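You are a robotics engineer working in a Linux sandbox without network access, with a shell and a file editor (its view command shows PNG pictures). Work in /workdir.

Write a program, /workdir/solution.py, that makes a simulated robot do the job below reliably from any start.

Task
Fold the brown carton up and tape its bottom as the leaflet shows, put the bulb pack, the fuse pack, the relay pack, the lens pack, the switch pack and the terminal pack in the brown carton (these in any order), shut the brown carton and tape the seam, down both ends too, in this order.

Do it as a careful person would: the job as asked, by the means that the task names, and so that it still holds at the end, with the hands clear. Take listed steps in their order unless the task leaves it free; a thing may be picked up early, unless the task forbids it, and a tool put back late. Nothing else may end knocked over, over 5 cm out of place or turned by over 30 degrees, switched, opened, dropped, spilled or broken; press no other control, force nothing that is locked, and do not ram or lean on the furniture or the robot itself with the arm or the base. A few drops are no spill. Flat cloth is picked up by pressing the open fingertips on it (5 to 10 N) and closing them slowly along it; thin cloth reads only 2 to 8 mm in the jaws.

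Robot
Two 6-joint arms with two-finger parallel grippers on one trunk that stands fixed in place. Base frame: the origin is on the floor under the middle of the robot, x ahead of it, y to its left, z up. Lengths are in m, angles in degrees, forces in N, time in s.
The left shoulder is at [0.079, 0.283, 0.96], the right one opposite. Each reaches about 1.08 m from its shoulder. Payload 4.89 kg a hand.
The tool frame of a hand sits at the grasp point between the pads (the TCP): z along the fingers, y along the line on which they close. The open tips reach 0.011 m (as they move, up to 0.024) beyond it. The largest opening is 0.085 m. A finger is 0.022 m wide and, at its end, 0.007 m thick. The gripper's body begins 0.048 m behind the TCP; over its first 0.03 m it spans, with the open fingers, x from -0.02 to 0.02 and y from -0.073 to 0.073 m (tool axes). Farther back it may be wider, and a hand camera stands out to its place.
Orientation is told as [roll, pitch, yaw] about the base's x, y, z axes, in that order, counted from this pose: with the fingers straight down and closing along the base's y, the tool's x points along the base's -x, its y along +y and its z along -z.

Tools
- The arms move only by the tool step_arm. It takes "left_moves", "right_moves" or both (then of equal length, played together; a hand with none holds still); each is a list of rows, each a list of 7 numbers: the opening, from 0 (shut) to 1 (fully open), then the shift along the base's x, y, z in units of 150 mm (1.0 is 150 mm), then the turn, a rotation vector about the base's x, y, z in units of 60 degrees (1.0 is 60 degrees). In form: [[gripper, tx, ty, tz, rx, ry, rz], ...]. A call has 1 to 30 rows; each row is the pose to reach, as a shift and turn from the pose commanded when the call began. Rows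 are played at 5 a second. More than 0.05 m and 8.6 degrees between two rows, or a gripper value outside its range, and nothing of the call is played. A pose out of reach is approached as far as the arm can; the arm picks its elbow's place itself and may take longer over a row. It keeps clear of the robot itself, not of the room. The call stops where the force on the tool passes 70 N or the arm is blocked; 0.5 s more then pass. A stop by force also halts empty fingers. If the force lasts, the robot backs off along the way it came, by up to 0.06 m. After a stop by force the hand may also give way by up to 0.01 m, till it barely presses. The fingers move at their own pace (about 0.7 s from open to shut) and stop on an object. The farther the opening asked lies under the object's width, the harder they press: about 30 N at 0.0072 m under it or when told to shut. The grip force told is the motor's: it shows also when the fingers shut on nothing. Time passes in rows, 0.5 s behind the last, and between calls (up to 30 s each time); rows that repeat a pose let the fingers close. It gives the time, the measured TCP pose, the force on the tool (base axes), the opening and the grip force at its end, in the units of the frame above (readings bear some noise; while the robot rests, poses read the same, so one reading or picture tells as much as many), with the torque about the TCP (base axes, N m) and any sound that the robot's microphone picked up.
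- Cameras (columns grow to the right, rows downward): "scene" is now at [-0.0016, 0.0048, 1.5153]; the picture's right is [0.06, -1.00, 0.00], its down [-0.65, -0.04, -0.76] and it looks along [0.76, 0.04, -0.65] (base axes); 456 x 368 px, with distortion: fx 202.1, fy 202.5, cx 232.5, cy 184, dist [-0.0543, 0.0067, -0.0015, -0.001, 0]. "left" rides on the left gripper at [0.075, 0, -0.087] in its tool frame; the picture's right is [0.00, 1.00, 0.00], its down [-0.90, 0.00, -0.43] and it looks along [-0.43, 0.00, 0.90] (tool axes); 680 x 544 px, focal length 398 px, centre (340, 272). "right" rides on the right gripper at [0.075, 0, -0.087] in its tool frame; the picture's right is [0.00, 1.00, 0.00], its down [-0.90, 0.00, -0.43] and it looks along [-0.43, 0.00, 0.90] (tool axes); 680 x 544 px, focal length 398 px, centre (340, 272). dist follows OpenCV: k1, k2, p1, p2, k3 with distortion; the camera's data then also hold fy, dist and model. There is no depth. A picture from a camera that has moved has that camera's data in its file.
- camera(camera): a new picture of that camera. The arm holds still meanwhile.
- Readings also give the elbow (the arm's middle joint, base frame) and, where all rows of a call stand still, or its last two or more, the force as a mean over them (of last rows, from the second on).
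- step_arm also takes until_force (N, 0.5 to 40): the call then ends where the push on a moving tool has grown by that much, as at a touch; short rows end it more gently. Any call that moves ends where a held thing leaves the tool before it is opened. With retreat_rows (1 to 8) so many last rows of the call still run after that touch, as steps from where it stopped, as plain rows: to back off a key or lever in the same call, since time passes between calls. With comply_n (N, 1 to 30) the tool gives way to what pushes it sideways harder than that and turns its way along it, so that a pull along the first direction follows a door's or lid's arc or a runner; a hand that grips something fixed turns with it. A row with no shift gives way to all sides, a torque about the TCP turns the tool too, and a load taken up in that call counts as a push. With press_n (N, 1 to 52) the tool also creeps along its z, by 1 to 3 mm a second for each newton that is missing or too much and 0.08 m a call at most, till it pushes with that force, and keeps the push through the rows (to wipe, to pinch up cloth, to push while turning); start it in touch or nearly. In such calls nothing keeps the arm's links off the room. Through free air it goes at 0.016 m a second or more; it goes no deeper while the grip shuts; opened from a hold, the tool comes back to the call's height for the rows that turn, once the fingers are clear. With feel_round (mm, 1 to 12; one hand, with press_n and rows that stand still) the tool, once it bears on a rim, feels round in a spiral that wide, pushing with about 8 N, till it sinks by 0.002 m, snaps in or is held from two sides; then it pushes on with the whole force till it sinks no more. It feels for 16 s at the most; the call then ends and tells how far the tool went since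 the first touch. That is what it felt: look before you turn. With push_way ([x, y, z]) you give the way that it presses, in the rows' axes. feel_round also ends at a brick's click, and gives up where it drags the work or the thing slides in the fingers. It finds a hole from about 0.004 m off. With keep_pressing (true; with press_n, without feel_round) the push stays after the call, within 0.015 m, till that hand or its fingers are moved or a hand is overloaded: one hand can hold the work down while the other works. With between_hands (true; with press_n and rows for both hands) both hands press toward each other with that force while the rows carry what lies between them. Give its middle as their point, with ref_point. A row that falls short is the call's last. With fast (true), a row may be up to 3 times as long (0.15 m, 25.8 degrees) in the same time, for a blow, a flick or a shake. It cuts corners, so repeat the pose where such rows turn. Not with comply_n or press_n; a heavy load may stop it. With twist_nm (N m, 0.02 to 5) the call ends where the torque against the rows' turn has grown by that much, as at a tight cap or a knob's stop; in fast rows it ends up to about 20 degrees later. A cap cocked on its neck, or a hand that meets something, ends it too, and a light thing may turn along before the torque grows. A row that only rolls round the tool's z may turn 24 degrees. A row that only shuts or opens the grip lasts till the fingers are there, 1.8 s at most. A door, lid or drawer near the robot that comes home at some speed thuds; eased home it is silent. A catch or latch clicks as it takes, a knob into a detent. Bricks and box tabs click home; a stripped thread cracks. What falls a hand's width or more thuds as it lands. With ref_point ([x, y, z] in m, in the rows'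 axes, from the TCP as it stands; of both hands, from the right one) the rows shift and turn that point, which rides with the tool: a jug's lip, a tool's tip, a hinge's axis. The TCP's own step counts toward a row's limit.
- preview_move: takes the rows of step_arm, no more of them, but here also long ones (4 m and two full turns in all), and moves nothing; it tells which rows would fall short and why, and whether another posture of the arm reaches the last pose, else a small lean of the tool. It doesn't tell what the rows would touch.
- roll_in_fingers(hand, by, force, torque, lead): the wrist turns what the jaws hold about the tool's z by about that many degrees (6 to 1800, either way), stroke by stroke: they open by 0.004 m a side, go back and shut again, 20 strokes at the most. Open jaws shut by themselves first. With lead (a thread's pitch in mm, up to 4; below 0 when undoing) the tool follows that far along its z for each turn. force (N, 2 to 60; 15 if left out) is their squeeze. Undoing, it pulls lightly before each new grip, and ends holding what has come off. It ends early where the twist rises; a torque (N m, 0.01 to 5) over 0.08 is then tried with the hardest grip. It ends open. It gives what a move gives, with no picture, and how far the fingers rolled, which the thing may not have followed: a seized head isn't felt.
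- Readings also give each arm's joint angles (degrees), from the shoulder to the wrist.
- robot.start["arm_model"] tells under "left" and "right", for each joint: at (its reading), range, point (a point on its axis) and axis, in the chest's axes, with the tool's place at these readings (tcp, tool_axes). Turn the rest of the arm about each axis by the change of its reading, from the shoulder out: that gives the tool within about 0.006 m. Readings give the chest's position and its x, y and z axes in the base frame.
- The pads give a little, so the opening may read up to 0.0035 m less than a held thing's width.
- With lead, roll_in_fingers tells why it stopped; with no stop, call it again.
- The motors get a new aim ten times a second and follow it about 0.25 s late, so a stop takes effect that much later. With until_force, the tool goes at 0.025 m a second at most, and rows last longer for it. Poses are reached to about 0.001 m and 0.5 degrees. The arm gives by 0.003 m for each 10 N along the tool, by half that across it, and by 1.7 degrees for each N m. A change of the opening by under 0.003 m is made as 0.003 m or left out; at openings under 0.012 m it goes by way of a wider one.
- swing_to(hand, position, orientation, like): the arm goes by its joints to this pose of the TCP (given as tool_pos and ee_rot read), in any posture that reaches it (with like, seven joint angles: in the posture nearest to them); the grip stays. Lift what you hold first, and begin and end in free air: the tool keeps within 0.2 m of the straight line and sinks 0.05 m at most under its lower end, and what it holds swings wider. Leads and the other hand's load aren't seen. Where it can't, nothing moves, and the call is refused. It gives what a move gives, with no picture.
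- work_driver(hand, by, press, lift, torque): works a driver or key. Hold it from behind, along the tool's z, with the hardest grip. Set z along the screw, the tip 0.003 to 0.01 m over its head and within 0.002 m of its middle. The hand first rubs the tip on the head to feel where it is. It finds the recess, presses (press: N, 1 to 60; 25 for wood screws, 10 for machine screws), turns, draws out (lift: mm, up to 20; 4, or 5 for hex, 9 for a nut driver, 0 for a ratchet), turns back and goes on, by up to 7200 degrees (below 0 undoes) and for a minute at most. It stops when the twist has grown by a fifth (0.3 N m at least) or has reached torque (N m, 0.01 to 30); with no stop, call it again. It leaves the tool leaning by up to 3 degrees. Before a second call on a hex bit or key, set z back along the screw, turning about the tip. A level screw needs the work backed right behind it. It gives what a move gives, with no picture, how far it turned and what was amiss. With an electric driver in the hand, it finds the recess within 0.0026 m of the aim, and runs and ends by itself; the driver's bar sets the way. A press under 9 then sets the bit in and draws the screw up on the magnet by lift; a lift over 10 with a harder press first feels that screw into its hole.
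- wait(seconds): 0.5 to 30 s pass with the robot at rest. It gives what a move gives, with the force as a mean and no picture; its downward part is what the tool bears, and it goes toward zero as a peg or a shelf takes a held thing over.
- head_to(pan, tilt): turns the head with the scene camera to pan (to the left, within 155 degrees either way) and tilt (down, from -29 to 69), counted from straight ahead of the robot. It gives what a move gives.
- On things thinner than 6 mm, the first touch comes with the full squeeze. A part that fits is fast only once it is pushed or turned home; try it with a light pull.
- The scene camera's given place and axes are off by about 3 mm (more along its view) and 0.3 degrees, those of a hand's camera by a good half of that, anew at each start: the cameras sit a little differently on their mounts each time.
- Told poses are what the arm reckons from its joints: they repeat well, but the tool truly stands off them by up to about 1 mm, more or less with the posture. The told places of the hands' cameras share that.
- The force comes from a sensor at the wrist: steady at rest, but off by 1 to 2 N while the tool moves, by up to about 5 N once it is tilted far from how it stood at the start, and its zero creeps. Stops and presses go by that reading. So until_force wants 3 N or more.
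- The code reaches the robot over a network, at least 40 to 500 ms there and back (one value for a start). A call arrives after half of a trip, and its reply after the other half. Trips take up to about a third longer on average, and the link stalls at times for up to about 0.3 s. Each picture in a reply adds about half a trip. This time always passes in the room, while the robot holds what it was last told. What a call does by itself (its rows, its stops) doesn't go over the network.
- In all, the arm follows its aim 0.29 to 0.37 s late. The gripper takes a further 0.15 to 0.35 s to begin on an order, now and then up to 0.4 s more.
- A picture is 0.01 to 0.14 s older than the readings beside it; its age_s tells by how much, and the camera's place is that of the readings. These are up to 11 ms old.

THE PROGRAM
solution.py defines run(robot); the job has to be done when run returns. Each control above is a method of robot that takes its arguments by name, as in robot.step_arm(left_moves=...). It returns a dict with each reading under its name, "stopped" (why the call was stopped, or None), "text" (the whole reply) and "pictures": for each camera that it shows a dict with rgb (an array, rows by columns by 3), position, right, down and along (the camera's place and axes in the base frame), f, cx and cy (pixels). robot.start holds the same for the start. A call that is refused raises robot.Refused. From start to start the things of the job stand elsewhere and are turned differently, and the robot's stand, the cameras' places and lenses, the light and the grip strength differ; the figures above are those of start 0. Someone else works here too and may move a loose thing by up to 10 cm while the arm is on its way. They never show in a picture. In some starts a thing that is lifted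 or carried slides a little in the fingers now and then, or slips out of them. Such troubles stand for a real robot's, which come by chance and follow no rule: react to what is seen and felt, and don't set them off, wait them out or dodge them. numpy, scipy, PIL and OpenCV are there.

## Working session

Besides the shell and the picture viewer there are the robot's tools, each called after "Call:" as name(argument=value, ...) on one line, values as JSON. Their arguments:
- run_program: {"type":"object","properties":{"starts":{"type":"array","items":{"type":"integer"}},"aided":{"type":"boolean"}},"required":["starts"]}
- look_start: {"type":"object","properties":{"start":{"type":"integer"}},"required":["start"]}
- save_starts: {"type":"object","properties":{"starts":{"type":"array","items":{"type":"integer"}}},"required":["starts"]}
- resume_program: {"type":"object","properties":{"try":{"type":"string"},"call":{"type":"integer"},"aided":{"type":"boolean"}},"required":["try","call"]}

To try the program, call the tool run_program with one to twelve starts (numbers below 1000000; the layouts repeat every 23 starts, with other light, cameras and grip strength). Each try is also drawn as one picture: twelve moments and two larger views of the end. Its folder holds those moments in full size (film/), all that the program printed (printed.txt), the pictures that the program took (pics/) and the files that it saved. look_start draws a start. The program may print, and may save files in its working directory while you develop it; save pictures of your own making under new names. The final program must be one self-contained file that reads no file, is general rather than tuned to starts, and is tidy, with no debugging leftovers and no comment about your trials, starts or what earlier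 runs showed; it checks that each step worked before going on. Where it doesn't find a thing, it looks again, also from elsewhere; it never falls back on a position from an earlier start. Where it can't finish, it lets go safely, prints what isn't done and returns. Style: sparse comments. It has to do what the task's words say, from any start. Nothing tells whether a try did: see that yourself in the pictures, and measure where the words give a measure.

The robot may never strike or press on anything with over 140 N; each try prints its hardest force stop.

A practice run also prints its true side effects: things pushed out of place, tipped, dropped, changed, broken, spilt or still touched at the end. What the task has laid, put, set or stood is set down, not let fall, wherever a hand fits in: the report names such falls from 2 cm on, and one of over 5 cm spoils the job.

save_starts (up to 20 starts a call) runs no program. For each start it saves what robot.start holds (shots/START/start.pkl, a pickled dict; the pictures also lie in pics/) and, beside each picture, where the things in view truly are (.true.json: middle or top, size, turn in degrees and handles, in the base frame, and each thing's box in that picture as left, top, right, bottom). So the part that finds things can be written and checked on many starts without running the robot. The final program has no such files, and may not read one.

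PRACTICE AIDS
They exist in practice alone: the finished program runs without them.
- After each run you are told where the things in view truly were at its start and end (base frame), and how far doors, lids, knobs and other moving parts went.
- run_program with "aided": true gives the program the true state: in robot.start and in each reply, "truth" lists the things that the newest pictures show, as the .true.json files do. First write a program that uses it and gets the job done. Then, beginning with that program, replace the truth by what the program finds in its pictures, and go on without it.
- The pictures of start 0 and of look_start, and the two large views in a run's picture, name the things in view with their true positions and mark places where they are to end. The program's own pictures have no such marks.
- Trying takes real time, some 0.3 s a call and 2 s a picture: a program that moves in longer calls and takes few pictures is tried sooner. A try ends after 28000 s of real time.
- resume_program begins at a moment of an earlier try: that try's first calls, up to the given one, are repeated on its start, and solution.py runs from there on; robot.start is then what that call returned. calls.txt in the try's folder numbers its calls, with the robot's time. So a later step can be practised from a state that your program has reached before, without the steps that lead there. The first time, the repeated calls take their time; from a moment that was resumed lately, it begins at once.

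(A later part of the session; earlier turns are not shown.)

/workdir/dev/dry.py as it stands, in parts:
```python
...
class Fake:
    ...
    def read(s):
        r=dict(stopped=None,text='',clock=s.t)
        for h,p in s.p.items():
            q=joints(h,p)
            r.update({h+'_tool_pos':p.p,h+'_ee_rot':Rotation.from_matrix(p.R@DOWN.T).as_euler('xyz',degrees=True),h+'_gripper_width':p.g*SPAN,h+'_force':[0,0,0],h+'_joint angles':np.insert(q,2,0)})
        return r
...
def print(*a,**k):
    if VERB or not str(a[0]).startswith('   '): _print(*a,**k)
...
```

View /workdir/runs/065_start65/film.png

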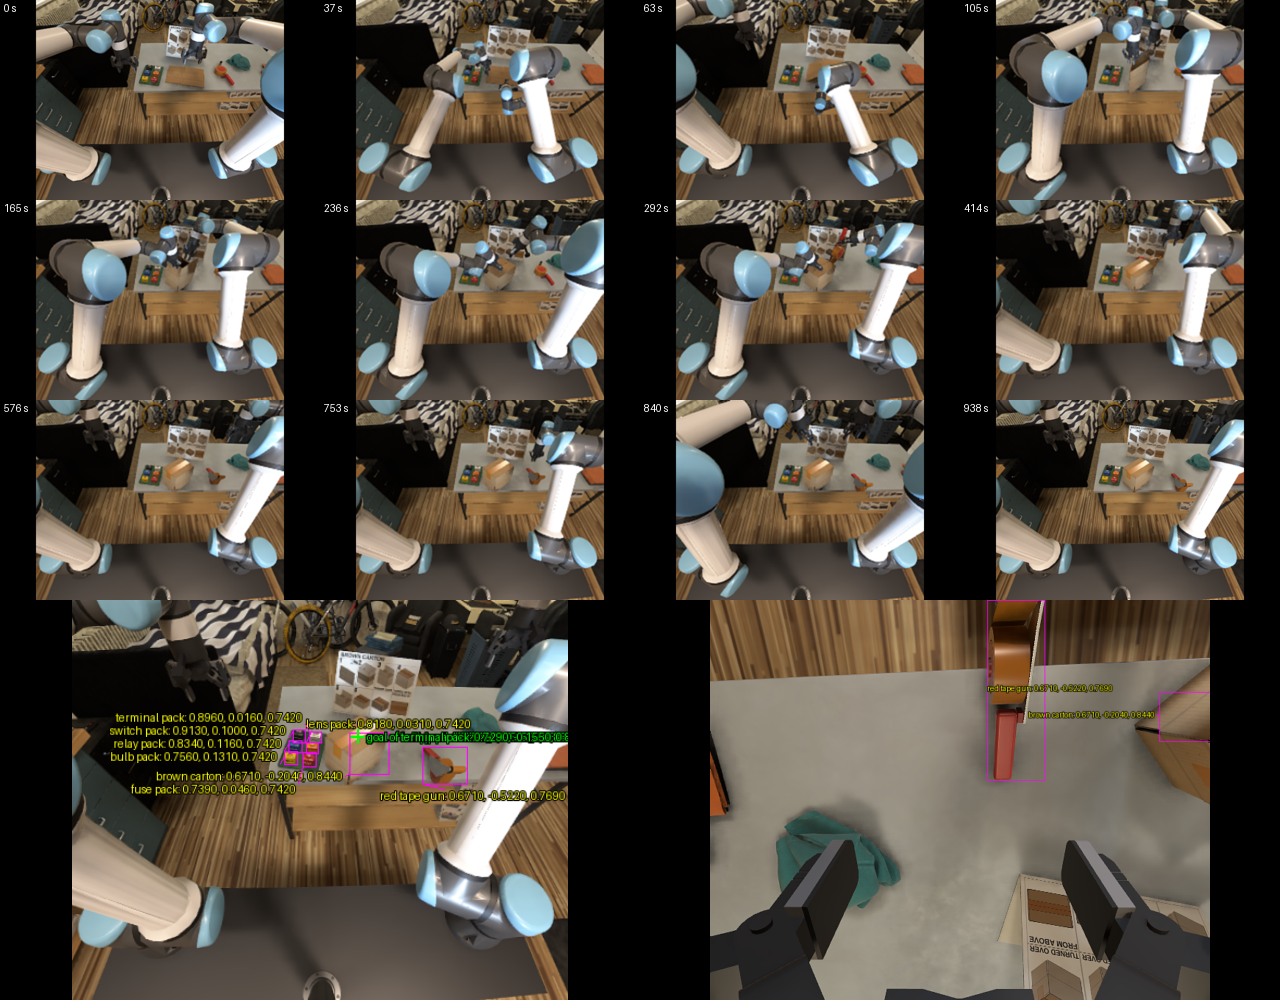

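```bash
cd /workdir && ls runs/065_start65/ | grep view | tr '\n' ' ' | cut -c1-900; sed -n 36,53p runs/065_start65/log.txt | cut -c1-200; cat dev/sv.py; python3 dev/sv.py 065_start65 157 168 188 208
```

```text
view_004.pkl view_005.pkl view_010.pkl view_011.pkl view_029.pkl view_030.pkl view_034.pkl view_035.pkl view_045.pkl view_046.pkl view_051.pkl view_052.pkl view_059.pkl view_060.pkl view_064.pkl view_065.pkl view_084.pkl view_088.pkl view_092.pkl view_098.pkl view_102.pkl view_151.pkl view_152.pkl view_156.pkl view_159.pkl view_162.pkl view_165.pkl view_168.pkl view_176.pkl view_179.pkl view_182.pkl view_185.pkl view_188.pkl view_196.pkl view_199.pkl view_202.pkl view_205.pkl view_208.pkl view_215.pkl view_218.pkl view_221.pkl view_224.pkl view_227.pkl view_234.pkl view_237.pkl view_240.pkl view_243.pkl view_246.pkl view_253.pkl view_256.pkl view_259.pkl view_262.pkl view_265.pkl view_272.pkl view_275.pkl view_278.pkl view_281.pkl view_284.pkl view_291.pkl view_294.pkl view_297.pkl view_300.pkl view_303.pkl view_313.pkl view_314.pkl view_318.pkl view_321.pkl view_324.pkl view_327.pkl vie
      #140 e-115 z-18 Fe-5.5 f0.4 z-3.5 w0.0225
      #142 e-115 z-19 Fe-6.4 f0.6 z-3.0 w0.0225
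   bear 0.0040 7.2
   #146 stopped in row 12 (right hand): the held thing left the tool; the commanded pose is now the measured one
!! #146 Slipped('a thing has slipped out of the right hand') ['seal:1816', 'tape_seam:1802', 'put_gun_back:1692', 'move:869', 'do:865', 'play:848', 'check_loads:1662', 'check_loads:862']
   #152 see inv(0.7297 -0.1568 -49.8 c90 n90 f90 r90 l90) q0.86  
   #152 tape -1 1.00 
   #152 tape 0 1.00 
   #152 tape 1 1.00 
== #152 t402 restore_gun inv(0.7297 -0.1568 -49.8 c90 n90 f90 r90 l90) 11:16
   #168 gun (0.8150 -0.3240 0.0) 0
== #168 t433 rake_gun inv(0.7297 -0.1568 -49.8 c90 n90 f90 r90 l90) 11:16
   #170 stopped in row 5 (right hand): the force on the tool changed by as much as was asked; the commanded pose now lies on the row's line, as far along as the tool got
   #188 gun (0.8230 -0.3270 0.0) 0
== #188 t474 rake_gun inv(0.7297 -0.1568 -49.8 c90 n90 f90 r90 l90) 11:18
   #190 stopped in row 6 (right hand): the force on the tool changed by as much as was asked; the commanded pose now lies on the row's line, as far along as the tool got
   #208 gun (0.7020 -0.4951 0.0) 0
== #208 t513 rake_gun inv(0.7297 -0.1568 -49.8 c90 n90 f90 r90 l90) 11:19
# sv.py run n1 n2 ... : views (or fits, with overlay) on a sheet
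exec(open('/workdir/dev/lib.py').read())
import os
run=glob.glob('/workdir/runs/%s*'%sys.argv[1])[0].split('/')[-1]; ims=[]
for n in map(int,sys.argv[2:]):
    for kind in ('fit','stay',None):
        f='/workdir/runs/%s/%s_%03d.pkl'%(run,kind,n)
        if os.path.exists(f):
            F=pickle.load(open(f,'rb')); c=Carton(**F.get('out',F['guess']))
            ims+=[draw(rec_view(run,k),c.boxes()) for k in F['views']]; break
    else: ims.append(rec_view(run,n).rgb.clip(0,255).astype(np.uint8))
cols=1 if len(ims)==1 else 2 if len(ims) in(2,4) else 3
sheet(ims,cols,{1:1,2:.8,3:.62}[cols])Traceback (most recent call last):
  File "/workdir/dev/sv.py", line 11, in <module>
    else: ims.append(rec_view(run,n).rgb.clip(0,255).astype(np.uint8))
                     ~~~~~~~~^^^^^^^
  File "<string>", line 28, in rec_view
FileNotFoundError: [Errno 2] No such file or directory: '/workdir/runs/065_start65/view_157.pkl'
```

```bash
cd /workdir && sed -n '1,110p' src/b_see.py; grep -n "^def \|^class " src/b_see.py
```

```text
# ---------------------------------------------------------------- seeing

CORNERS = np.array(list(itertools.product((-1, 1), repeat=3)), float)
EDGES = np.array([(i, j) for i in range(8) for j in range(i) if np.abs(CORNERS[i] - CORNERS[j]).sum() == 2])
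MAP_STEP, MAP_X, MAP_Y = 0.002, (0.4, 1.25), (-0.95, 0.6)
MAP = np.stack(np.meshgrid(np.arange(*MAP_X, MAP_STEP), np.arange(*MAP_Y, MAP_STEP), indexing='ij'), axis=-1)


def tints(rgb):
    """Lightness, warmth and greenness of white-balanced colours."""
    r, g, b = np.moveaxis(rgb, -1, 0)
    total = r + g + b + 0.08
    return np.stack([total / 3, (r - b) / total, (g - (r + b) / 2) / total], axis=-1).astype(np.float32)


class View:
    """A hand camera's picture with the pixels that the robot hides marked."""

    def __init__(self, picture, balls):
        self.eye = vec(*picture['position'])
        self.R = np.column_stack([picture['right'], picture['down'], picture['along']])
        self.f, self.centre = picture['f'], vec(picture['cx'], picture['cy'])
        self.rgb = cv2.GaussianBlur(np.asarray(picture['rgb'], np.float32), (0, 0), 0.7)
        self.tint = None
        self.open = np.zeros(self.rgb.shape[:2], np.uint8)
        self.open[2:-2, 2:-2] = 1
        ring = np.array([heading(a) for a in range(0, 360, 30)])
        for *p, r in balls:
            ray = vec(*p) - self.eye
            if ray @ self.R[:, 2] > r:
                rim = self.project(p + ring @ frame(ray, self.R[:, 0]).T * (r * 1.15 + 0.002))
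                cv2.fillConvexPoly(self.open, np.clip(rim, -3000, 3000).astype(np.int32), 0)

    def balance(self, white):
        self.tint = tints(self.rgb / white)

    def project(self, points):
        d = (points - self.eye) @ self.R
        return self.centre + self.f * d[..., :2] / np.maximum(d[..., 2:], 0.005)

    def on_plane(self, pixels, z):
        rays = np.concatenate([(pixels - self.centre) / self.f, np.ones_like(pixels[..., :1])], axis=-1) @ self.R.T
        return self.eye + rays * (z - self.eye[2]) / np.minimum(rays[..., 2:], -1e-3)

    def sample(self, image, pixels):
        pixels = pixels.astype(np.float32)
        return cv2.remap(image, pixels[..., 0], pixels[..., 1], cv2.INTER_LINEAR)

    def outline(self, boxes):
        mask = np.zeros_like(self.open)
        for box in boxes:
            corners = np.clip(self.project(box.c + (CORNERS * box.half) @ box.R.T), -5000, 5000)
            cv2.fillConvexPoly(mask, cv2.convexHull(np.rint(corners * 16).astype(np.int32)), 1, shift=4)
        return mask

    def from_above(self, image, z, hidden=()):
        """The image laid on the level z of the map, and where it is valid."""
        pixels = self.project(np.dstack([MAP, np.full(MAP.shape[:2], z)]))
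        return self.sample(image, pixels), self.sample(self.open & (1 - self.outline(hidden)), pixels) > 0


def blocked(eye, points, boxes):
    hit = np.zeros(len(points), bool)
    rays = eye - points
    rays /= np.linalg.norm(rays, axis=1, keepdims=True)
    for box in boxes:
        start, way = (points + rays * 0.0015 - box.c) @ box.R, rays @ box.R + 1e-9
        a, b = (-box.half - start) / way, (box.half - start) / way
        hit |= np.maximum(np.minimum(a, b).max(axis=1), 0) < np.maximum(a, b).min(axis=1)
    return hit


def edge_points(boxes, spacing):
    """Points along the boxes' longer edges, with their directions."""
    points, ways = [], []
    for box in boxes:
        corners = box.c + (CORNERS * box.half) @ box.R.T
        for a, b in corners[EDGES]:
            length = math.dist(a, b)
            count = int(length / spacing + 0.501) if length > 0.015 else 0
            points += [a + (b - a) * (i + 0.5) / count for i in range(count)]
            ways += [(b - a) / length] * count
    return np.array(points), np.array(ways)


def contrast_profiles(view, boxes, points, ways, reach, hidden, edge):
    """For each visible edge point: its normal in the picture and how well each shift along that fits."""
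    pixels = view.project(points)
    normals = (view.project(points + ways * 0.001) - pixels)[:, ::-1] * (1, -1)
    normals /= np.linalg.norm(normals, axis=1, keepdims=True) + 1e-9
    seen = (view.sample(view.open, pixels[None])[0] > 0) & ~blocked(view.eye, points, list(boxes) + list(hidden))
    pixels, normals = pixels[seen], normals[seen]
    if not seen.any():
        return seen, normals, np.zeros((0, 2 * reach + 1)), np.zeros(0, bool)
    solid = view.outline(boxes)
    cv2.fillPoly(solid, cv2.findContours(solid, cv2.RETR_EXTERNAL, cv2.CHAIN_APPROX_SIMPLE)[0], 1)
    filled = view.sample(solid, np.stack([pixels + normals * 2.2, pixels - normals * 2.2]))
    normals[filled[0] > filled[1]] *= -1
    rim = filled[0] != filled[1]
    line = pixels[:, None] + normals[:, None] * np.arange(-reach - 2, reach + 3)[:, None]
    tint, valid = view.sample(view.tint, line), view.sample(view.open, line) > 0
    tint[..., 0] = 0.25 * np.log(tint[..., 0] + 0.12)
    change = (tint[:, :-4] + tint[:, 1:-3] - tint[:, 3:-1] - tint[:, 4:]) / 2
    if edge is None:
        # an outline has a plain ground outside it, unlike print
        sharp = np.linalg.norm(change * (1.4, 1, 2), axis=2)
        beyond = np.pad(sharp, ((0, 0), (0, 9)))
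        clutter = np.max([beyond[:, k:k + sharp.shape[1]] for k in (5, 7, 9)], axis=0)
        score = np.where(rim[:, None], np.tanh(sharp / 0.06) * (1 - 0.7 * np.tanh(clutter / (sharp + 0.05))), 0.3 * np.tanh(sharp / 0.06))
10:def tints(rgb):
17:class View:
63:def blocked(eye, points, boxes):
74:def edge_points(boxes, spacing):
87:def contrast_profiles(view, boxes, points, ways, reach, hidden, edge):
119:def fit(views, thing, spans, rounds=4, hidden=(), edge=None, spacing=0.012):
155:def quality_of(found):
159:def fit_carton(views, guess, edge, far, free=()):
169:def search_carton(views, guess, edge, free):
177:def outline_fit(views, carton, edge):
181:def largest(mask, opening=3):
187:def rectangle(mask):
193:def table_white(view):
203:def top_map(views, z, hidden=()):
214:def find_table(views):
226:def find_tray(views, top):
234:def find_flat_carton(views, top, edge):
246:def fit_gun(views, guess, far):
251:def find_gun(views, top):
273:def find_roll(view, region, hidden):
292:def bears_label(view, name, pack, hidden):
305:def fit_pack(view, name, guess, yaws, hidden):
319:def find_pack(view, name, region, floor_at, hidden):
339:def find_roller(view, empty, hand, hold):
357:def tape_share(views, carton, k):
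```

```bash
cd /workdir && sed -n '110,366p' src/b_see.py; python3 dev/sv.py 065_start65 156 162 179 196 199 392
```

```text
        score = np.where(rim[:, None], np.tanh(sharp / 0.06) * (1 - 0.7 * np.tanh(clutter / (sharp + 0.05))), 0.3 * np.tanh(sharp / 0.06))
    else:
        score = np.tanh(np.linalg.norm(change, axis=2) / 0.12)
        # card is warmer than the table, but not than the floor in front of it
        rim &= view.on_plane(pixels + normals * 4, TABLE)[:, 0] > edge + 0.003
        score = np.where(rim[:, None], np.tanh(np.maximum(change[..., 1], 0) / 0.06), 0.3 * score)
    return seen, normals, score * (valid[:, :-4] & valid[:, 4:]), rim


def fit(views, thing, spans, rounds=4, hidden=(), edge=None, spacing=0.012):
    """Shifts the named fields of thing, within spans, till its edges meet those in the pictures.

    Returns the thing and the mean fit of its outline, from 0 to 1."""
    names, span = list(spans), vec(*spans.values())
    draws = np.random.default_rng(0).uniform(-1, 1, (min(4000, 40 ** len(span)), len(span)))
    draws[0] = 0
    quality = 0.0
    for _ in range(rounds):
        boxes = thing.boxes()
        points, ways = edge_points(boxes, spacing)
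        moved = [edge_points(replace(thing, **{n: getattr(thing, n) + s * 0.01}).boxes(), spacing)[0] for n, s in zip(names, span)]
        total, rims = np.zeros(len(draws)), []
        for view in views:
            slopes = np.stack([view.project(m) - view.project(points) for m in moved], axis=2) * 100
            inside = view.sample(view.open, view.project(points)[None])[0] > 0
            if not inside.any():
                continue
            reach = int(np.clip(np.percentile(np.linalg.norm(slopes[inside], axis=1).sum(axis=1), 90), 8, 120))
            seen, normals, score, rim = contrast_profiles(view, boxes, points, ways, reach, hidden, edge)
            if seen.any():
                shifts = draws @ np.einsum('ni,nij->jn', normals, slopes[seen])
                smooth = gaussian_filter1d(score, max(0.8, reach / 14), axis=1, mode='constant')
                at = np.clip(shifts + reach, 0, 2 * reach - 0.001)
                rows, low = np.arange(len(score)), at.astype(int)
                total += (smooth[rows, low] * (1 + low - at) + smooth[rows, low + 1] * (at - low)).sum(axis=1)
                rims.append((score[rim], low[:, rim]))
        best = int(total.argmax())
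        thing = replace(thing, **{n: float(getattr(thing, n) + d) for n, d in zip(names, draws[best] * span)})
        slack = np.arange(-2, 4)[:, None]
        found = [s[np.arange(len(s)), np.clip(low[best] + slack, 0, s.shape[1] - 1)].max(axis=0) for s, low in rims]
        quality = float(sum(v.sum() for v in found) / (sum(len(v) for v in found) + 3))
        span = span / 2.5
    return thing, quality


def quality_of(found):
    return found[1]


def fit_carton(views, guess, edge, far, free=()):
    """The carton within far of the guess, with the angles named in free fitted as well."""
    place = dict(x=far, y=far, yaw=far * 400)
    carton, _ = fit(views, guess, {**place, 'corner': 14} if 'corner' in free else place, 3, edge=edge)
    for name in FLAPS:
        if name in free:
            carton, _ = fit(views, carton, {name: 22}, 2, edge=edge)
    return fit(views, carton, dict(x=0.003, y=0.003, yaw=1.5, **dict.fromkeys(free, 3)), 3, edge=edge)


def search_carton(views, guess, edge, free):
    """The carton up to about 0.12 m and 30 degrees from the guess."""
    ring = [replace(guess, x=guess.x + r * cos(a), y=guess.y + r * sin(a), yaw=guess.yaw + d)
            for r, step in ((0.0, 360), (0.045, 60), (0.09, 30)) for a in range(0, 360, step) for d in (-14, 14)]
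    rough = sorted((fit(views, g, dict(x=0.03, y=0.03, yaw=16), 2, edge=edge, spacing=0.03) for g in ring), key=quality_of)
    return max((fit_carton(views, carton, edge, 0.015, free) for carton, _ in rough[-3:]), key=quality_of)


def outline_fit(views, carton, edge):
    return fit(views, carton, dict(x=0.004, y=0.004, yaw=1), 2, edge=edge)[1]


def largest(mask, opening=3):
    mask = cv2.morphologyEx(mask.astype(np.uint8), cv2.MORPH_OPEN, np.ones((opening, opening), np.uint8))
    count, labels, stats, _ = cv2.connectedComponentsWithStats(mask)
    return [labels == i for i in 1 + np.argsort(-stats[1:, cv2.CC_STAT_AREA])[:min(6, count - 1)]]


def rectangle(mask):
    """Middle, long side's heading, length and width of the rectangle round a patch of the map."""
    middle, (a, b), angle = cv2.minAreaRect(MAP[mask].astype(np.float32))
    return vec(*middle, 0), wrap(angle if a > b else angle + 90, 180), max(a, b), min(a, b)


def table_white(view):
    rgb, valid = view.from_above(view.rgb, TABLE)
    rgb = rgb[valid & (MAP[..., 0] > 0.7) & (MAP[..., 0] < 1.0) & (MAP[..., 1] < 0.15)]
    tint = tints(rgb / 128)
    grey = (np.abs(tint[:, 1] - 0.02) < 0.1) & (np.abs(tint[:, 2]) < 0.05) & (tint[:, 0] > 0.4)
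    if grey.sum() < 500:
        raise Failed('the table was not seen')
    return np.median(rgb[grey], axis=0)


def top_map(views, z, hidden=()):
    """The tints of the views laid on the level z; each place from the camera that is nearest above it."""
    out, nearest = np.full((*MAP.shape[:2], 3), np.nan, np.float32), np.full(MAP.shape[:2], 9.0)
    for view in views:
        tint, valid = view.from_above(view.tint, z, hidden)
        distance = np.linalg.norm(MAP - view.eye[:2], axis=2)
        valid &= distance < nearest
        out[valid], nearest[valid] = tint[valid], distance[valid]
    return np.moveaxis(out, -1, 0)


def find_table(views):
    """The front edge's x and the top's left end."""
    light, warm, green = top_map(views, TABLE)
    patches = largest((np.abs(warm) < 0.06) & (np.abs(green) < 0.035) & (light > 0.45), 5)
    if not patches or patches[0].sum() < 20000:
        return None
    grey = patches[0]
    fronts = MAP[grey.argmax(axis=0), 0, 0][grey.sum(axis=0) > 30]
    ends = MAP[0, grey.shape[1] - 1 - grey[:, ::-1].argmax(axis=1), 1][grey.sum(axis=1) > 30]
    return float(np.percentile(fronts, 35)), float(np.percentile(ends, 60))


def find_tray(views, top):
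    light, warm, green = top_map(views, TABLE + 0.008)
    for patch in largest(top & (green > 0.06) & (warm > -0.1) & (warm < 0.12)):
        middle, yaw, length, width = rectangle(patch)
        if abs(length - 0.26) < 0.035 and abs(width - 0.19) < 0.035:
            return Box(middle + EZ * (TABLE + 0.006), turn(EZ, yaw), vec(0.13, 0.095, 0.006))


def find_flat_carton(views, top, edge):
    light, warm, green = top_map(views, TABLE + 0.008)
    card = top & (warm > 0.11) & (warm < 0.32) & (np.abs(green) < 0.04)
    for patch in largest(cv2.morphologyEx(card.astype(np.uint8), cv2.MORPH_CLOSE, np.ones((3, 3))), 11):
        middle, yaw, length, width = rectangle(patch)
        if 0.3 < length < 0.42 and 0.17 < width < 0.3:
            guess = Carton(*middle[:2], wrap(yaw + 90, 180) - 90, 'flat')
            carton, quality = fit(views, guess, dict(x=0.04, y=0.04, yaw=8), edge=edge)
            if quality > 0.6:
                return carton


def fit_gun(views, guess, far):
    handle, quality = fit(views, Handle(**vars(guess)), dict(x=far, y=far, yaw=far * 500), 4, guess.boxes()[1:], spacing=0.006)
    return Gun(**vars(handle)), quality


def find_gun(views, top):
    """The gun from its long red handle, with the roll beyond one end; upside down, a plate covers most of the roll."""
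    found = [(None, 0.72)]
    for view, side in itertools.product(views, (1, -1)):
        light, warm, green = top_map([view], TABLE + 0.034 + 0.006 * side)
        for patch in largest(top & (warm > 0.12) & (green < -0.075)):
            middle, yaw, length, width = rectangle(patch)
            cut_off = np.isnan(light[cv2.dilate(patch.astype(np.uint8), np.ones((5, 5))) > 0]).any()
            for way in (yaw, yaw + 180) if 0.06 < length < 0.16 and 0.015 < width < 0.065 and not cut_off else ():
                gun = Gun(*(middle + heading(way) * (0.064 - length / 2))[:2], wrap(way), side)
                roll, rim, plate = (np.linalg.norm(MAP - gun.at(ROLL + EY * y)[:2], axis=2) < r for y, r in ((0, 0.045), (0.04, 0.025), (-0.02, 0.025)))
                if not (rim.any() and plate.any()):
                    continue
                if side > 0:
                    likely = length > 0.1 and (warm[roll] > 0.08).mean() > 0.75 and (green[roll] < -0.035).mean() > 0.25
                else:
                    likely = (warm[rim] > 0.22).mean() > 0.2 and (warm[plate] < 0.2).mean() > 0.4
                if likely:
                    found.append(fit_gun(views, gun, 0.02))
    return max(found, key=quality_of)[0]


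def find_roll(view, region, hidden):
    light, warm, green = top_map([view], TABLE + 0.06, hidden)
    for patch in largest(region & (warm > 0.3) & (light > 0.2), 13):
        middle, _, length, _ = rectangle(patch)
        if 0.06 < length < 0.17:
            return Gun(middle[0] - ROLL[0], middle[1], 0, 0)


PACK_TINTS = {
    'bulb': lambda light, warm, green: (warm > 0.25) & (green > 0.05),
    'fuse': lambda light, warm, green: (warm > 0.25) & (green < -0.13),
    'relay': lambda light, warm, green: warm < -0.16,
    'lens': lambda light, warm, green: (warm > 0.33) & (green > -0.13) & (green < 0.05),
    'switch': lambda light, warm, green: (light < 0.58) & (np.abs(green) < 0.035) & (warm > -0.11) & (warm < 0.11 + 0.1 * (light < 0.2)),
    'terminal': lambda light, warm, green: (light > 0.25) & (np.abs(green) < 0.04) & (warm > -0.13) & (warm < 0.17),
}
LIGHTER_PRINT = {'switch': 1, 'terminal': -1}


def bears_label(view, name, pack, hidden):
    """Whether the top face shows the pack's colour, with print on it."""
    box, = pack.boxes()
    points = box.c + np.array(list(itertools.product(*[np.linspace(-0.8, 0.8, 32)] * 2, [1]))) * box.half @ box.R.T
    pixels = view.project(points).reshape(32, 32, 2)
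    seen = (view.sample(view.open, pixels) > 0) & ~blocked(view.eye, points, hidden).reshape(32, 32)
    tint = view.sample(view.tint, pixels)
    light = np.log(tint[..., 0] + 0.03)
    printed = np.hypot(*np.gradient(light)) > 0.08
    return (seen.mean() > 0.25 and PACK_TINTS[name](*tint[seen].T).mean() > 0.3 and printed[seen].mean() > 0.25
            and (light - median_filter(light, 13))[seen].mean() * LIGHTER_PRINT.get(name, 0) >= 0)


def fit_pack(view, name, guess, yaws, hidden):
    """The pack within about 0.015 m of the guess and how well it fits."""
    found = (None, 0.0)
    for (dx, dy), yaw in itertools.product(((0, 0), (0.01, 0), (-0.01, 0), (0, 0.01), (0, -0.01)), yaws):
        pack = replace(guess, x=guess.x + dx, y=guess.y + dy, yaw=guess.yaw + yaw)
        pack, _ = fit([view], pack, dict(x=0.009, y=0.009, yaw=20), 2, hidden, spacing=0.005)
        pack, quality = fit([view], pack, dict(x=0.003, y=0.003, yaw=5), 2, hidden, spacing=0.005)
        if quality > found[1] and bears_label(view, name, pack, hidden):
            found = (pack, quality)
        if found[1] > 0.87:
            break
    return found


def find_pack(view, name, region, floor_at, hidden):
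    """A pack by its colour and print; it may stand on any of its sides."""
    tint = top_map([view], TABLE + 0.04, hidden)
    printed = np.hypot(*np.gradient(np.log(tint[0] + 0.1))) > 0.12
    share = np.prod([np.minimum(cv2.blur((mask & region).astype(np.float32), (19, 19)), most)
                     for mask, most in ((PACK_TINTS[name](*tint), 0.7), (printed, 0.4))], axis=0)
    places = []
    while len(places) < 5 and share.max() > 0.02:
        places.append(MAP[np.unravel_index(share.argmax(), share.shape)])
        share[np.linalg.norm(MAP - places[-1], axis=2) < 0.02] = 0
    found = (None, 0.68)
    for order, handicap in (((0, 1, 2), 0.0), ((0, 2, 1), 0.06), ((1, 2, 0), 0.06)):
        for x, y in places:
            if found[1] < 0.8:
                guess = Pack(x, y, 0, floor_at(x, y), tuple(PACK[i] for i in order))
                pack, quality = fit_pack(view, name, guess, (0, 45, 90, 135), hidden)
                found = max(found, (pack, quality - handicap), key=quality_of)
    return found[0]


def find_roller(view, empty, hand, hold):
    """The hold with the roller where its tape has come into the picture; the jaws fix the plane that it lies in."""
    ahead, _, across = (hand.R @ hold.R).T
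    a, b = np.meshgrid(np.arange(-0.05, 0.04, 0.001), np.arange(-0.08, 0.08, 0.001), indexing='ij')
    pixels = view.project(hand.p + hand.R @ hold.roller + a[..., None] * ahead + b[..., None] * across)
    tint = view.sample(view.tint, pixels)
    new = np.linalg.norm(tint - empty.sample(empty.tint, pixels), axis=2) > 0.07
    tape = (new & (tint[..., 1] > 0.2) & (np.abs(tint[..., 2]) < 0.09) & (view.sample(view.open, pixels) > 0)).astype(np.float32)
    pattern = np.full((26, 58), -1.0, np.float32)
    pattern[:18, 5:53] = 1
    score = cv2.matchTemplate(tape, pattern, cv2.TM_CCORR) / (pattern > 0).sum()
    i, j = np.unravel_index(score.argmax(), score.shape)
    if score[i, j] < 0.6:
        return None
    roller = hold.roller + hold.R @ vec(a[i + 18, 0] - ROLLER_RADIUS - 0.001, 0, b[0, j + 29] - 0.0005)
    return gun_hold(90 - math.degrees(math.atan2(-roller[0], roller[2])) - 1.2)._replace(roller=roller)


def tape_share(views, carton, k):
    """How much of the seam (k is 0) or of the top of an end wall (k is 1 or -1) is under tape."""
    if k:
        line, normal = [carton.on_lid(k * (LONG / 2 + CARD), 0, -z) for z in np.linspace(0.01, 0.032, 8)], k * carton.e
    else:
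        line, normal = [carton.on_lid(s, 0, 0) for s in np.linspace(-0.095, 0.095, 20)], EZ
    points = np.array(line)[:, None] + vec(-0.052, -0.008, 0.008, 0.052)[:, None] * carton.f
    view = max(views, key=lambda view: unit(view.eye - line[4]) @ normal)
    warm = view.sample(view.tint, view.project(points))[..., 1]
    return float((warm[:, 1:3].min(axis=1) > warm[:, ::3].min(axis=1) + 0.04).mean())
```

View /tmp/m.png

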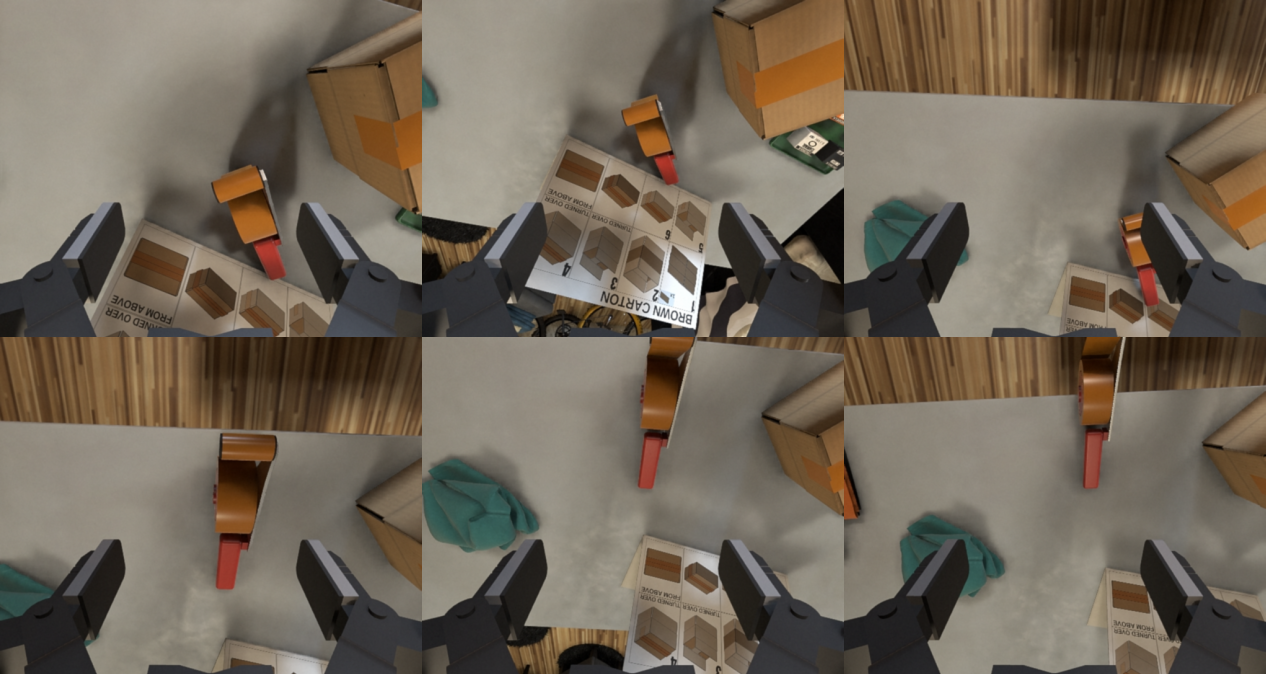

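```bash
cd /workdir && for f in runs/05[4-9]_*/log.txt runs/06*_*/log.txt; do if grep -q "Slipped\|left the tool" $f; then echo "$(basename $(dirname $f)): $(grep -A14 'left the tool' $f | grep 'left the tool\|^!!\| gun (' | sed -e 's/(right hand): the held.*//' -e "s/Slipped('a thing has slipped out of the right hand')//" -e "s/, 'move:.*//;s/, 'do:.*//;s/, 'play.*//" | head -5 | tr '\n' ' ' | tr -s ' ' | cut -c1-230)"; fi; done
```

```text
054_start23:  #18 stopped in row 17 (left hand): the held thing left the tool; the commanded pose is now the measured one #89 gun (0.7917 -0.4392 -0.4) 1 #122 stopped in row 4 (left hand): the held thing left the tool; the commanded pose is no
054_start25:  #28 stopped in row 12 (left hand): the held thing left the tool; the commanded pose is now the measured one #143 stopped in row 4 (left hand): the held thing left the tool; the commanded pose is now the measured one #376 stopped 
054_start27:  #17 stopped in row 14 (left hand): the held thing left the tool; the commanded pose is now the measured one #130 stopped in row 3 (left hand): the held thing left the tool; the commanded pose is now the measured one #308 stopped 
054_start29:  #28 stopped in row 11 (left hand): the held thing left the tool; the commanded pose is now the measured one #143 stopped in row 4 (left hand): the held thing left the tool; the commanded pose is now the measured one #534 stopped 
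054_start30:  #18 stopped in row 13 (left hand): the held thing left the tool; the commanded pose is now the measured one #135 stopped in row 3 (left hand): the held thing left the tool; the commanded pose is now the measured one #218 stopped 
054_start32:  #18 stopped in row 13 (left hand): the held thing left the tool; the commanded pose is now the measured one #137 stopped in row 3 (left hand): the held thing left the tool; the commanded pose is now the measured one #395 stopped 
054_start34:  #17 stopped in row 15 (left hand): the held thing left the tool; the commanded pose is now the measured one #75 stopped in row 2 (left hand): the held thing left the tool; the commanded pose is now the measured one #85 gun (0.682
054_start36:  #18 stopped in row 13 (left hand): the held thing left the tool; the commanded pose is now the measured one #87 gun (0.7382 -0.5167 17.2) 1 #116 stopped in row 4 (left hand): the held thing left the tool; the commanded pose is no
054_start37:  #17 stopped in row 12 (left hand): the held thing left the tool; the commanded pose is now the measured one #136 stopped in row 4 (left hand): the held thing left the tool; the commanded pose is now the measured one #265 stopped 
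054_start39:  #28 stopped in row 12 (left hand): the held thing left the tool; the commanded pose is now the measured one #99 gun (0.7969 -0.6830 18.1) 1 #129 stopped in row 4 (left hand): the held thing left the tool; the commanded pose is no
054_start40:  #17 stopped in row 13 (left hand): the held thing left the tool; the commanded pose is now the measured one #134 stopped in row 4 (left hand): the held thing left the tool; the commanded pose is now the measured one #303 stopped 
054_start42:  #17 stopped in row 14 (left hand): the held thing left the tool; the commanded pose is now the measured one #87 gun (0.7257 -0.6497 10.7) 1 #118 stopped in row 4 (left hand): the held thing left the tool; the commanded pose is no
056_start20:  #17 stopped in row 16 (left hand): the held thing left the tool; the commanded pose is now the measured one #136 heard: snap, thud | stopped in row 4 (left hand): the held thing left the tool; the commanded pose is now the measur
056_start21:  #28 stopped in row 8 (left hand): the held thing left the tool; the commanded pose is now the measured one #145 stopped in row 4 (left hand): the held thing left the tool; the commanded pose is now the measured one #530 stopped i
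056_start22:  #17 stopped in row 18 (left hand): the held thing left the tool; the commanded pose is now the measured one #86 gun (0.6956 -0.5746 10.1) 1 #121 stopped in row 4 (left hand): the held thing left the tool; the commanded pose is no
056_start23:  #18 stopped in row 18 (left hand): the held thing left the tool; the commanded pose is now the measured one #89 gun (0.7917 -0.4392 -0.4) 1 #120 stopped in row 4 (left hand): the held thing left the tool; the commanded pose is no
056_start24:  #17 stopped in row 14 (left hand): the held thing left the tool; the commanded pose is now the measured one #88 gun (0.7331 -0.6035 26.8) 1 #123 stopped in row 4 (left hand): the held thing left the tool; the commanded pose is no
056_start26:  #17 stopped in row 18 (left hand): the held thing left the tool; the commanded pose is now the measured one #88 gun (0.7017 -0.5215 -12.5) 1 #118 stopped in row 4 (left hand): the held thing left the tool; the commanded pose is n
056_start28:  #17 stopped in row 18 (left hand): the held thing left the tool; the commanded pose is now the measured one #87 gun (0.6929 -0.5648 16.2) 1 #118 stopped in row 4 (left hand): the held thing left the tool; the commanded pose is no
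056_start30:  #18 stopped in row 15 (left hand): the held thing left the tool; the commanded pose is now the measured one #137 stopped in row 4 (left hand): the held thing left the tool; the commanded pose is now the measured one #283 stopped 
056_start31:  #17 stopped in row 18 (left hand): the held thing left the tool; the commanded pose is now the measured one #135 stopped in row 3 (left hand): the held thing left the tool; the commanded pose is now the measured one #180 stopped 
056_start38:  #17 stopped in row 12 (left hand): the held thing left the tool; the commanded pose is now the measured one #86 gun (0.7255 -0.5564 13.8) 1 #115 stopped in row 3 (left hand): the held thing left the tool; the commanded pose is no
056_start39:  #28 stopped in row 12 (left hand): the held thing left the tool; the commanded pose is now the measured one #99 gun (0.7971 -0.6829 17.8) 1 #127 stopped in row 4 (left hand): the held thing left the tool; the commanded pose is no
056_start41:  #17 stopped in row 13 (left hand): the held thing left the tool; the commanded pose is now the measured one #133 stopped in row 4 (left hand): the held thing left the tool; the commanded pose is now the measured one #281 stopped 
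059_start20:  #132 stopped in row 4 (left hand): the held thing left the tool; the commanded pose is now the measured one 
061_start20:  #139 stopped in row 4 (left hand): the held thing left the tool; the commanded pose is now the measured one 
062_start31:  #123 stopped in row 3 (left hand): the held thing left the tool; the commanded pose is now the measured one #157 gun (0.7608 -0.5296 17.6) 1 #195 stopped in row 4 (left hand): the held thing left the tool; the commanded pose is n
063_start43:  #17 stopped in row 18 (left hand): the held thing left the tool; the commanded pose is now the measured one #88 gun (0.7058 -0.6146 17.0) 1 #99 stopped in row 8 !! #99 ['seal:1796', 'fetch_gun:1669' #115 gun (0.6751 -0.5242 -14.2
063_start44:  #12 stopped in row 3 !! #18 Failed('there is no room for the arms') ['fold_up:2104', 'stand_carton:1504', 'prepare:1434', 'choose:778'] #30 stopped in row 3 #47 stopped in row 15 (left hand): the held thing left the tool; the com
063_start45:  #17 stopped in row 14 (left hand): the held thing left the tool; the commanded pose is now the measured one #86 gun (0.6920 -0.5709 9.9) 1 #120 stopped in row 3 (left hand): the held thing left the tool; the commanded pose is now
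063_start46:  #17 stopped in row 18 (left hand): the held thing left the tool; the commanded pose is now the measured one #136 stopped in row 4 (left hand): the held thing left the tool; the commanded pose is now the measured one #537 stopped 
063_start47:  #17 stopped in row 13 (left hand): the held thing left the tool; the commanded pose is now the measured one #149 stopped in row 3 (left hand): the held thing left the tool; the commanded pose is now the measured one #187 gun (0.8
063_start48:  #28 stopped in row 9 (left hand): the held thing left the tool; the commanded pose is now the measured one #99 gun (0.7915 -0.6739 9.5) 1 #132 stopped in row 4 (left hand): the held thing left the tool; the commanded pose is now 
063_start49:  #17 stopped in row 18 (left hand): the held thing left the tool; the commanded pose is now the measured one #87 gun (0.7000 -0.5242 -12.7) 1 #122 stopped in row 4 (left hand): the held thing left the tool; the commanded pose is n
063_start50:  #17 stopped in row 15 (left hand): the held thing left the tool; the commanded pose is now the measured one #135 stopped in row 4 (left hand): the held thing left the tool; the commanded pose is now the measured one #262 stopped 
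063_start51:  #17 stopped in row 18 (left hand): the held thing left the tool; the commanded pose is now the measured one #69 stopped in row 3 #88 gun (0.6900 -0.5650 16.2) 1 #126 stopped in row 4 (left hand): the held thing left the tool; the
063_start52:  #28 stopped in row 13 (left hand): the held thing left the tool; the commanded pose is now the measured one #100 gun (0.7852 -0.6778 16.5) 1 #135 stopped in row 4 (left hand): the held thing left the tool; the commanded pose is n
063_start53:  #18 stopped in row 16 (left hand): the held thing left the tool; the commanded pose is now the measured one #90 gun (0.8001 -0.4801 1.0) 1 #128 stopped in row 3 (left hand): the held thing left the tool; the commanded pose is now
063_start54:  #17 stopped in row 12 (left hand): the held thing left the tool; the commanded pose is now the measured one #87 gun (0.7697 -0.5292 16.9) 1 #121 stopped in row 3 (left hand): the held thing left the tool; the commanded pose is no
064_start47:  #15 stopped in row 5 #88 gun (0.7335 -0.6045 26.7) 1 #99 stopped in row 25 !! #99 ['seal:1811', 'fetch_gun:1679' #101 stopped in row 2 (left hand): the held thing left the tool; the commanded pose is now the measured one 
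064_start52:  #28 stopped in row 13 (left hand): the held thing left the tool; the commanded pose is now the measured one #99 gun (0.7853 -0.6772 16.2) 1 #134 stopped in row 4 (left hand): the held thing left the tool; the commanded pose is no
064_start54:  #17 stopped in row 14 (left hand): the held thing left the tool; the commanded pose is now the measured one #86 gun (0.7695 -0.5287 16.7) 1 #120 stopped in row 4 (left hand): the held thing left the tool; the commanded pose is no
064_start55:  #18 stopped in row 16 (left hand): the held thing left the tool; the commanded pose is now the measured one #136 stopped in row 4 (left hand): the held thing left the tool; the commanded pose is now the measured one #525 stopped 
064_start56:  #17 stopped in row 16 (left hand): the held thing left the tool; the commanded pose is now the measured one #88 gun (0.7768 -0.5723 18.9) 1 #120 stopped in row 4 (left hand): the held thing left the tool; the commanded pose is no
064_start57:  #17 stopped in row 19 (left hand): the held thing left the tool; the commanded pose is now the measured one #87 gun (0.6826 -0.5712 6.8) 1 #121 stopped in row 4 (left hand): the held thing left the tool; the commanded pose is now
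064_start58:  #17 stopped in row 18 (left hand): the held thing left the tool; the commanded pose is now the measured one #86 gun (0.7144 -0.6742 17.2) 1 #118 stopped in row 4 (left hand): the held thing left the tool; the commanded pose is no
064_start59:  #18 stopped in row 11 (left hand): the held thing left the tool; the commanded pose is now the measured one #88 gun (0.7392 -0.5161 17.1) 1 #120 stopped in row 4 (left hand): the held thing left the tool; the commanded pose is no
064_start60:  #17 stopped in row 11 (left hand): the held thing left the tool; the commanded pose is now the measured one #139 stopped in row 3 (left hand): the held thing left the tool; the commanded pose is now the measured one 
064_start61:  #17 stopped in row 14 (left hand): the held thing left the tool; the commanded pose is now the measured one #132 stopped in row 3 (left hand): the held thing left the tool; the commanded pose is now the measured one #260 stopped 
064_start62:  #28 stopped in row 16 (left hand): the held thing left the tool; the commanded pose is now the measured one #144 stopped in row 4 (left hand): the held thing left the tool; the commanded pose is now the measured one #160 stopped 
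064_start63:  #17 stopped in row 17 (left hand): the held thing left the tool; the commanded pose is now the measured one #137 stopped in row 4 (left hand): the held thing left the tool; the commanded pose is now the measured one #512 stopped 
065_start54:  #17 stopped in row 12 (left hand): the held thing left the tool; the commanded pose is now the measured one #86 gun (0.7698 -0.5286 16.6) 1 #120 stopped in row 3 (left hand): the held thing left the tool; the commanded pose is no
065_start60:  #17 stopped in row 11 (left hand): the held thing left the tool; the commanded pose is now the measured one #136 stopped in row 4 (left hand): the held thing left the tool; the commanded pose is now the measured one #475 stopped 
065_start64:  #17 stopped in row 13 (left hand): the held thing left the tool; the commanded pose is now the measured one #88 gun (0.7748 -0.5799 27.3) 1 #122 stopped in row 3 (left hand): the held thing left the tool; the commanded pose is no
065_start65:  #17 stopped in row 12 (left hand): the held thing left the tool; the commanded pose is now the measured one #88 gun (0.7249 -0.6509 10.5) 1 #122 stopped in row 4 (left hand): the held thing left the tool; the commanded pose is no
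065_start66:  #17 stopped in row 18 (left hand): the held thing left the tool; the commanded pose is now the measured one #87 gun (0.7018 -0.6128 16.9) 1 #123 stopped in row 3 (left hand): the held thing left the tool; the commanded pose is no
065_start67:  #28 stopped in row 16 (left hand): the held thing left the tool; the commanded pose is now the measured one #100 gun (0.8716 -0.5490 9.5) 1 #131 stopped in row 4 (left hand): the held thing left the tool; the commanded pose is no
065_start68:  #17 stopped in row 17 (left hand): the held thing left the tool; the commanded pose is now the measured one #86 gun (0.6901 -0.5735 9.8) 1 #120 stopped in row 3 (left hand): the held thing left the tool; the commanded pose is now
065_start69:  #18 stopped in row 17 (left hand): the held thing left the tool; the commanded pose is now the measured one #137 stopped in row 4 (left hand): the held thing left the tool; the commanded pose is now the measured one #261 stopped 
065_start70:  #17 stopped in row 13 (left hand): the held thing left the tool; the commanded pose is now the measured one #88 gun (0.7347 -0.6053 26.2) 1 #120 stopped in row 3 (left hand): the held thing left the tool; the commanded pose is no
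065_start71:  #11 stopped in row 3 #29 stopped in row 13 (left hand): the held thing left the tool; the commanded pose is now the measured one #145 stopped in row 4 (left hand): the held thing left the tool; the commanded pose is now the measu
065_start72:  #17 stopped in row 13 (left hand): the held thing left the tool; the commanded pose is now the measured one #88 gun (0.7015 -0.5211 -12.4) 1 #123 stopped in row 4 (left hand): the held thing left the tool; the commanded pose is n
065_start73:  #17 stopped in row 13 (left hand): the held thing left the tool; the commanded pose is now the measured one #135 stopped in row 3 (left hand): the held thing left the tool; the commanded pose is now the measured one #486 stopped 
```

```bash
cd /workdir && python3 - <<'EOF'
import glob,re
for f in sorted(glob.glob('runs/0[56]*/log.txt')):
    L=open(f).read().split('\n')
    for i,l in enumerate(L):
        if l.startswith('!!') and 'Slipped' in l:
            t=[re.search(r' t(\d+) (\w+)',x).groups() for x in L[:i] if x.startswith('==')][-1:]
            g=[x.split('gun')[1].strip() for x in L[i:i+30] if ' gun (' in x][:3]
            print(f[5:-8],l.split()[1],t,re.findall(r'row \d+',L[i-1]),[x for x in re.findall(r"'(\w+):",l) if x not in('move','do','play','check_loads','seal','pack_up')],g)
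EOF
```

```text
054_start42 #323 [('768', 'move_pack')] ['row 5'] ['move_pack', 'lower_pack', 'arrive', 'travel'] ['(0.7257 -0.6497 10.7) 1']
056_start41 #281 [('683', 'move_pack')] ['row 4'] ['move_pack', 'take_pack'] []
063_start43 #99 [('211', 'take_gun')] ['row 8'] ['fetch_gun'] ['(0.6751 -0.5242 -14.2) 1', '(0.7044 -0.6162 16.9) 1', '(0.7044 -0.6162 16.9) 1']
063_start43 #192 [('394', 'tape_seam')] ['row 15'] ['tape_seam', 'put_gun_back'] ['(0.7583 -0.2540 -104.5) 1', '(0.6826 -0.3572 -56.3) 1', '(0.7048 -0.6171 16.4) 1']
063_start43 #495 [('1205', 'take_gun')] ['row 5'] ['fetch_gun'] ['(0.6802 -0.5823 -2.3) 1', '(0.7058 -0.6183 16.3) 1', '(0.7058 -0.6183 16.3) 1']
063_start49 #366 [('992', 'move_pack')] ['row 24'] ['move_pack', 'lower_pack', 'arrive', 'travel'] []
063_start50 #262 [('651', 'move_pack')] ['row 5'] ['move_pack', 'lower_pack', 'arrive', 'travel'] []
064_start47 #99 [('220', 'take_gun')] ['row 25'] ['fetch_gun'] ['(0.6821 -0.3964 -69.0) 1', '(0.7322 -0.6057 26.7) 1', '(0.7322 -0.6057 26.7) 1']
064_start47 #391 [('962', 'move_pack')] ['row 4'] ['move_pack', 'take_pack'] []
064_start62 #160 [('304', 'tape_seam')] ['row 29'] ['tape_seam', 'put_gun_back'] ['(0.8358 -0.4382 -96.9) 1', '(0.7935 -0.6858 18.5) 1']
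064_start63 #512 [('1524', 'take_gun')] ['row 17'] ['fetch_gun'] ['(0.7784 -0.4509 -73.8) 1', '(0.7915 -0.6261 10.6) 1', '(0.7913 -0.6272 10.9) 1']
065_start65 #146 [('289', 'tape_seam')] ['row 12'] ['tape_seam', 'put_gun_back'] ['(0.8150 -0.3240 0.0) 0', '(0.8230 -0.3270 0.0) 0', '(0.7020 -0.4951 0.0) 0']
065_start66 #147 [('256', 'tape_seam')] ['row 21'] ['tape_seam', 'put_gun_back'] ['(0.6639 -0.3525 -76.0) 1', '(0.6990 -0.6120 16.6) 1']
065_start67 #153 [('284', 'tape_seam')] ['row 30'] ['tape_seam', 'put_gun_back'] ['(0.7982 -0.4575 -67.5) 1', '(0.8731 -0.5486 9.8) 1']
065_start71 #317 [('783', 'move_pack')] ['row 4'] ['move_pack', 'take_pack'] []
```

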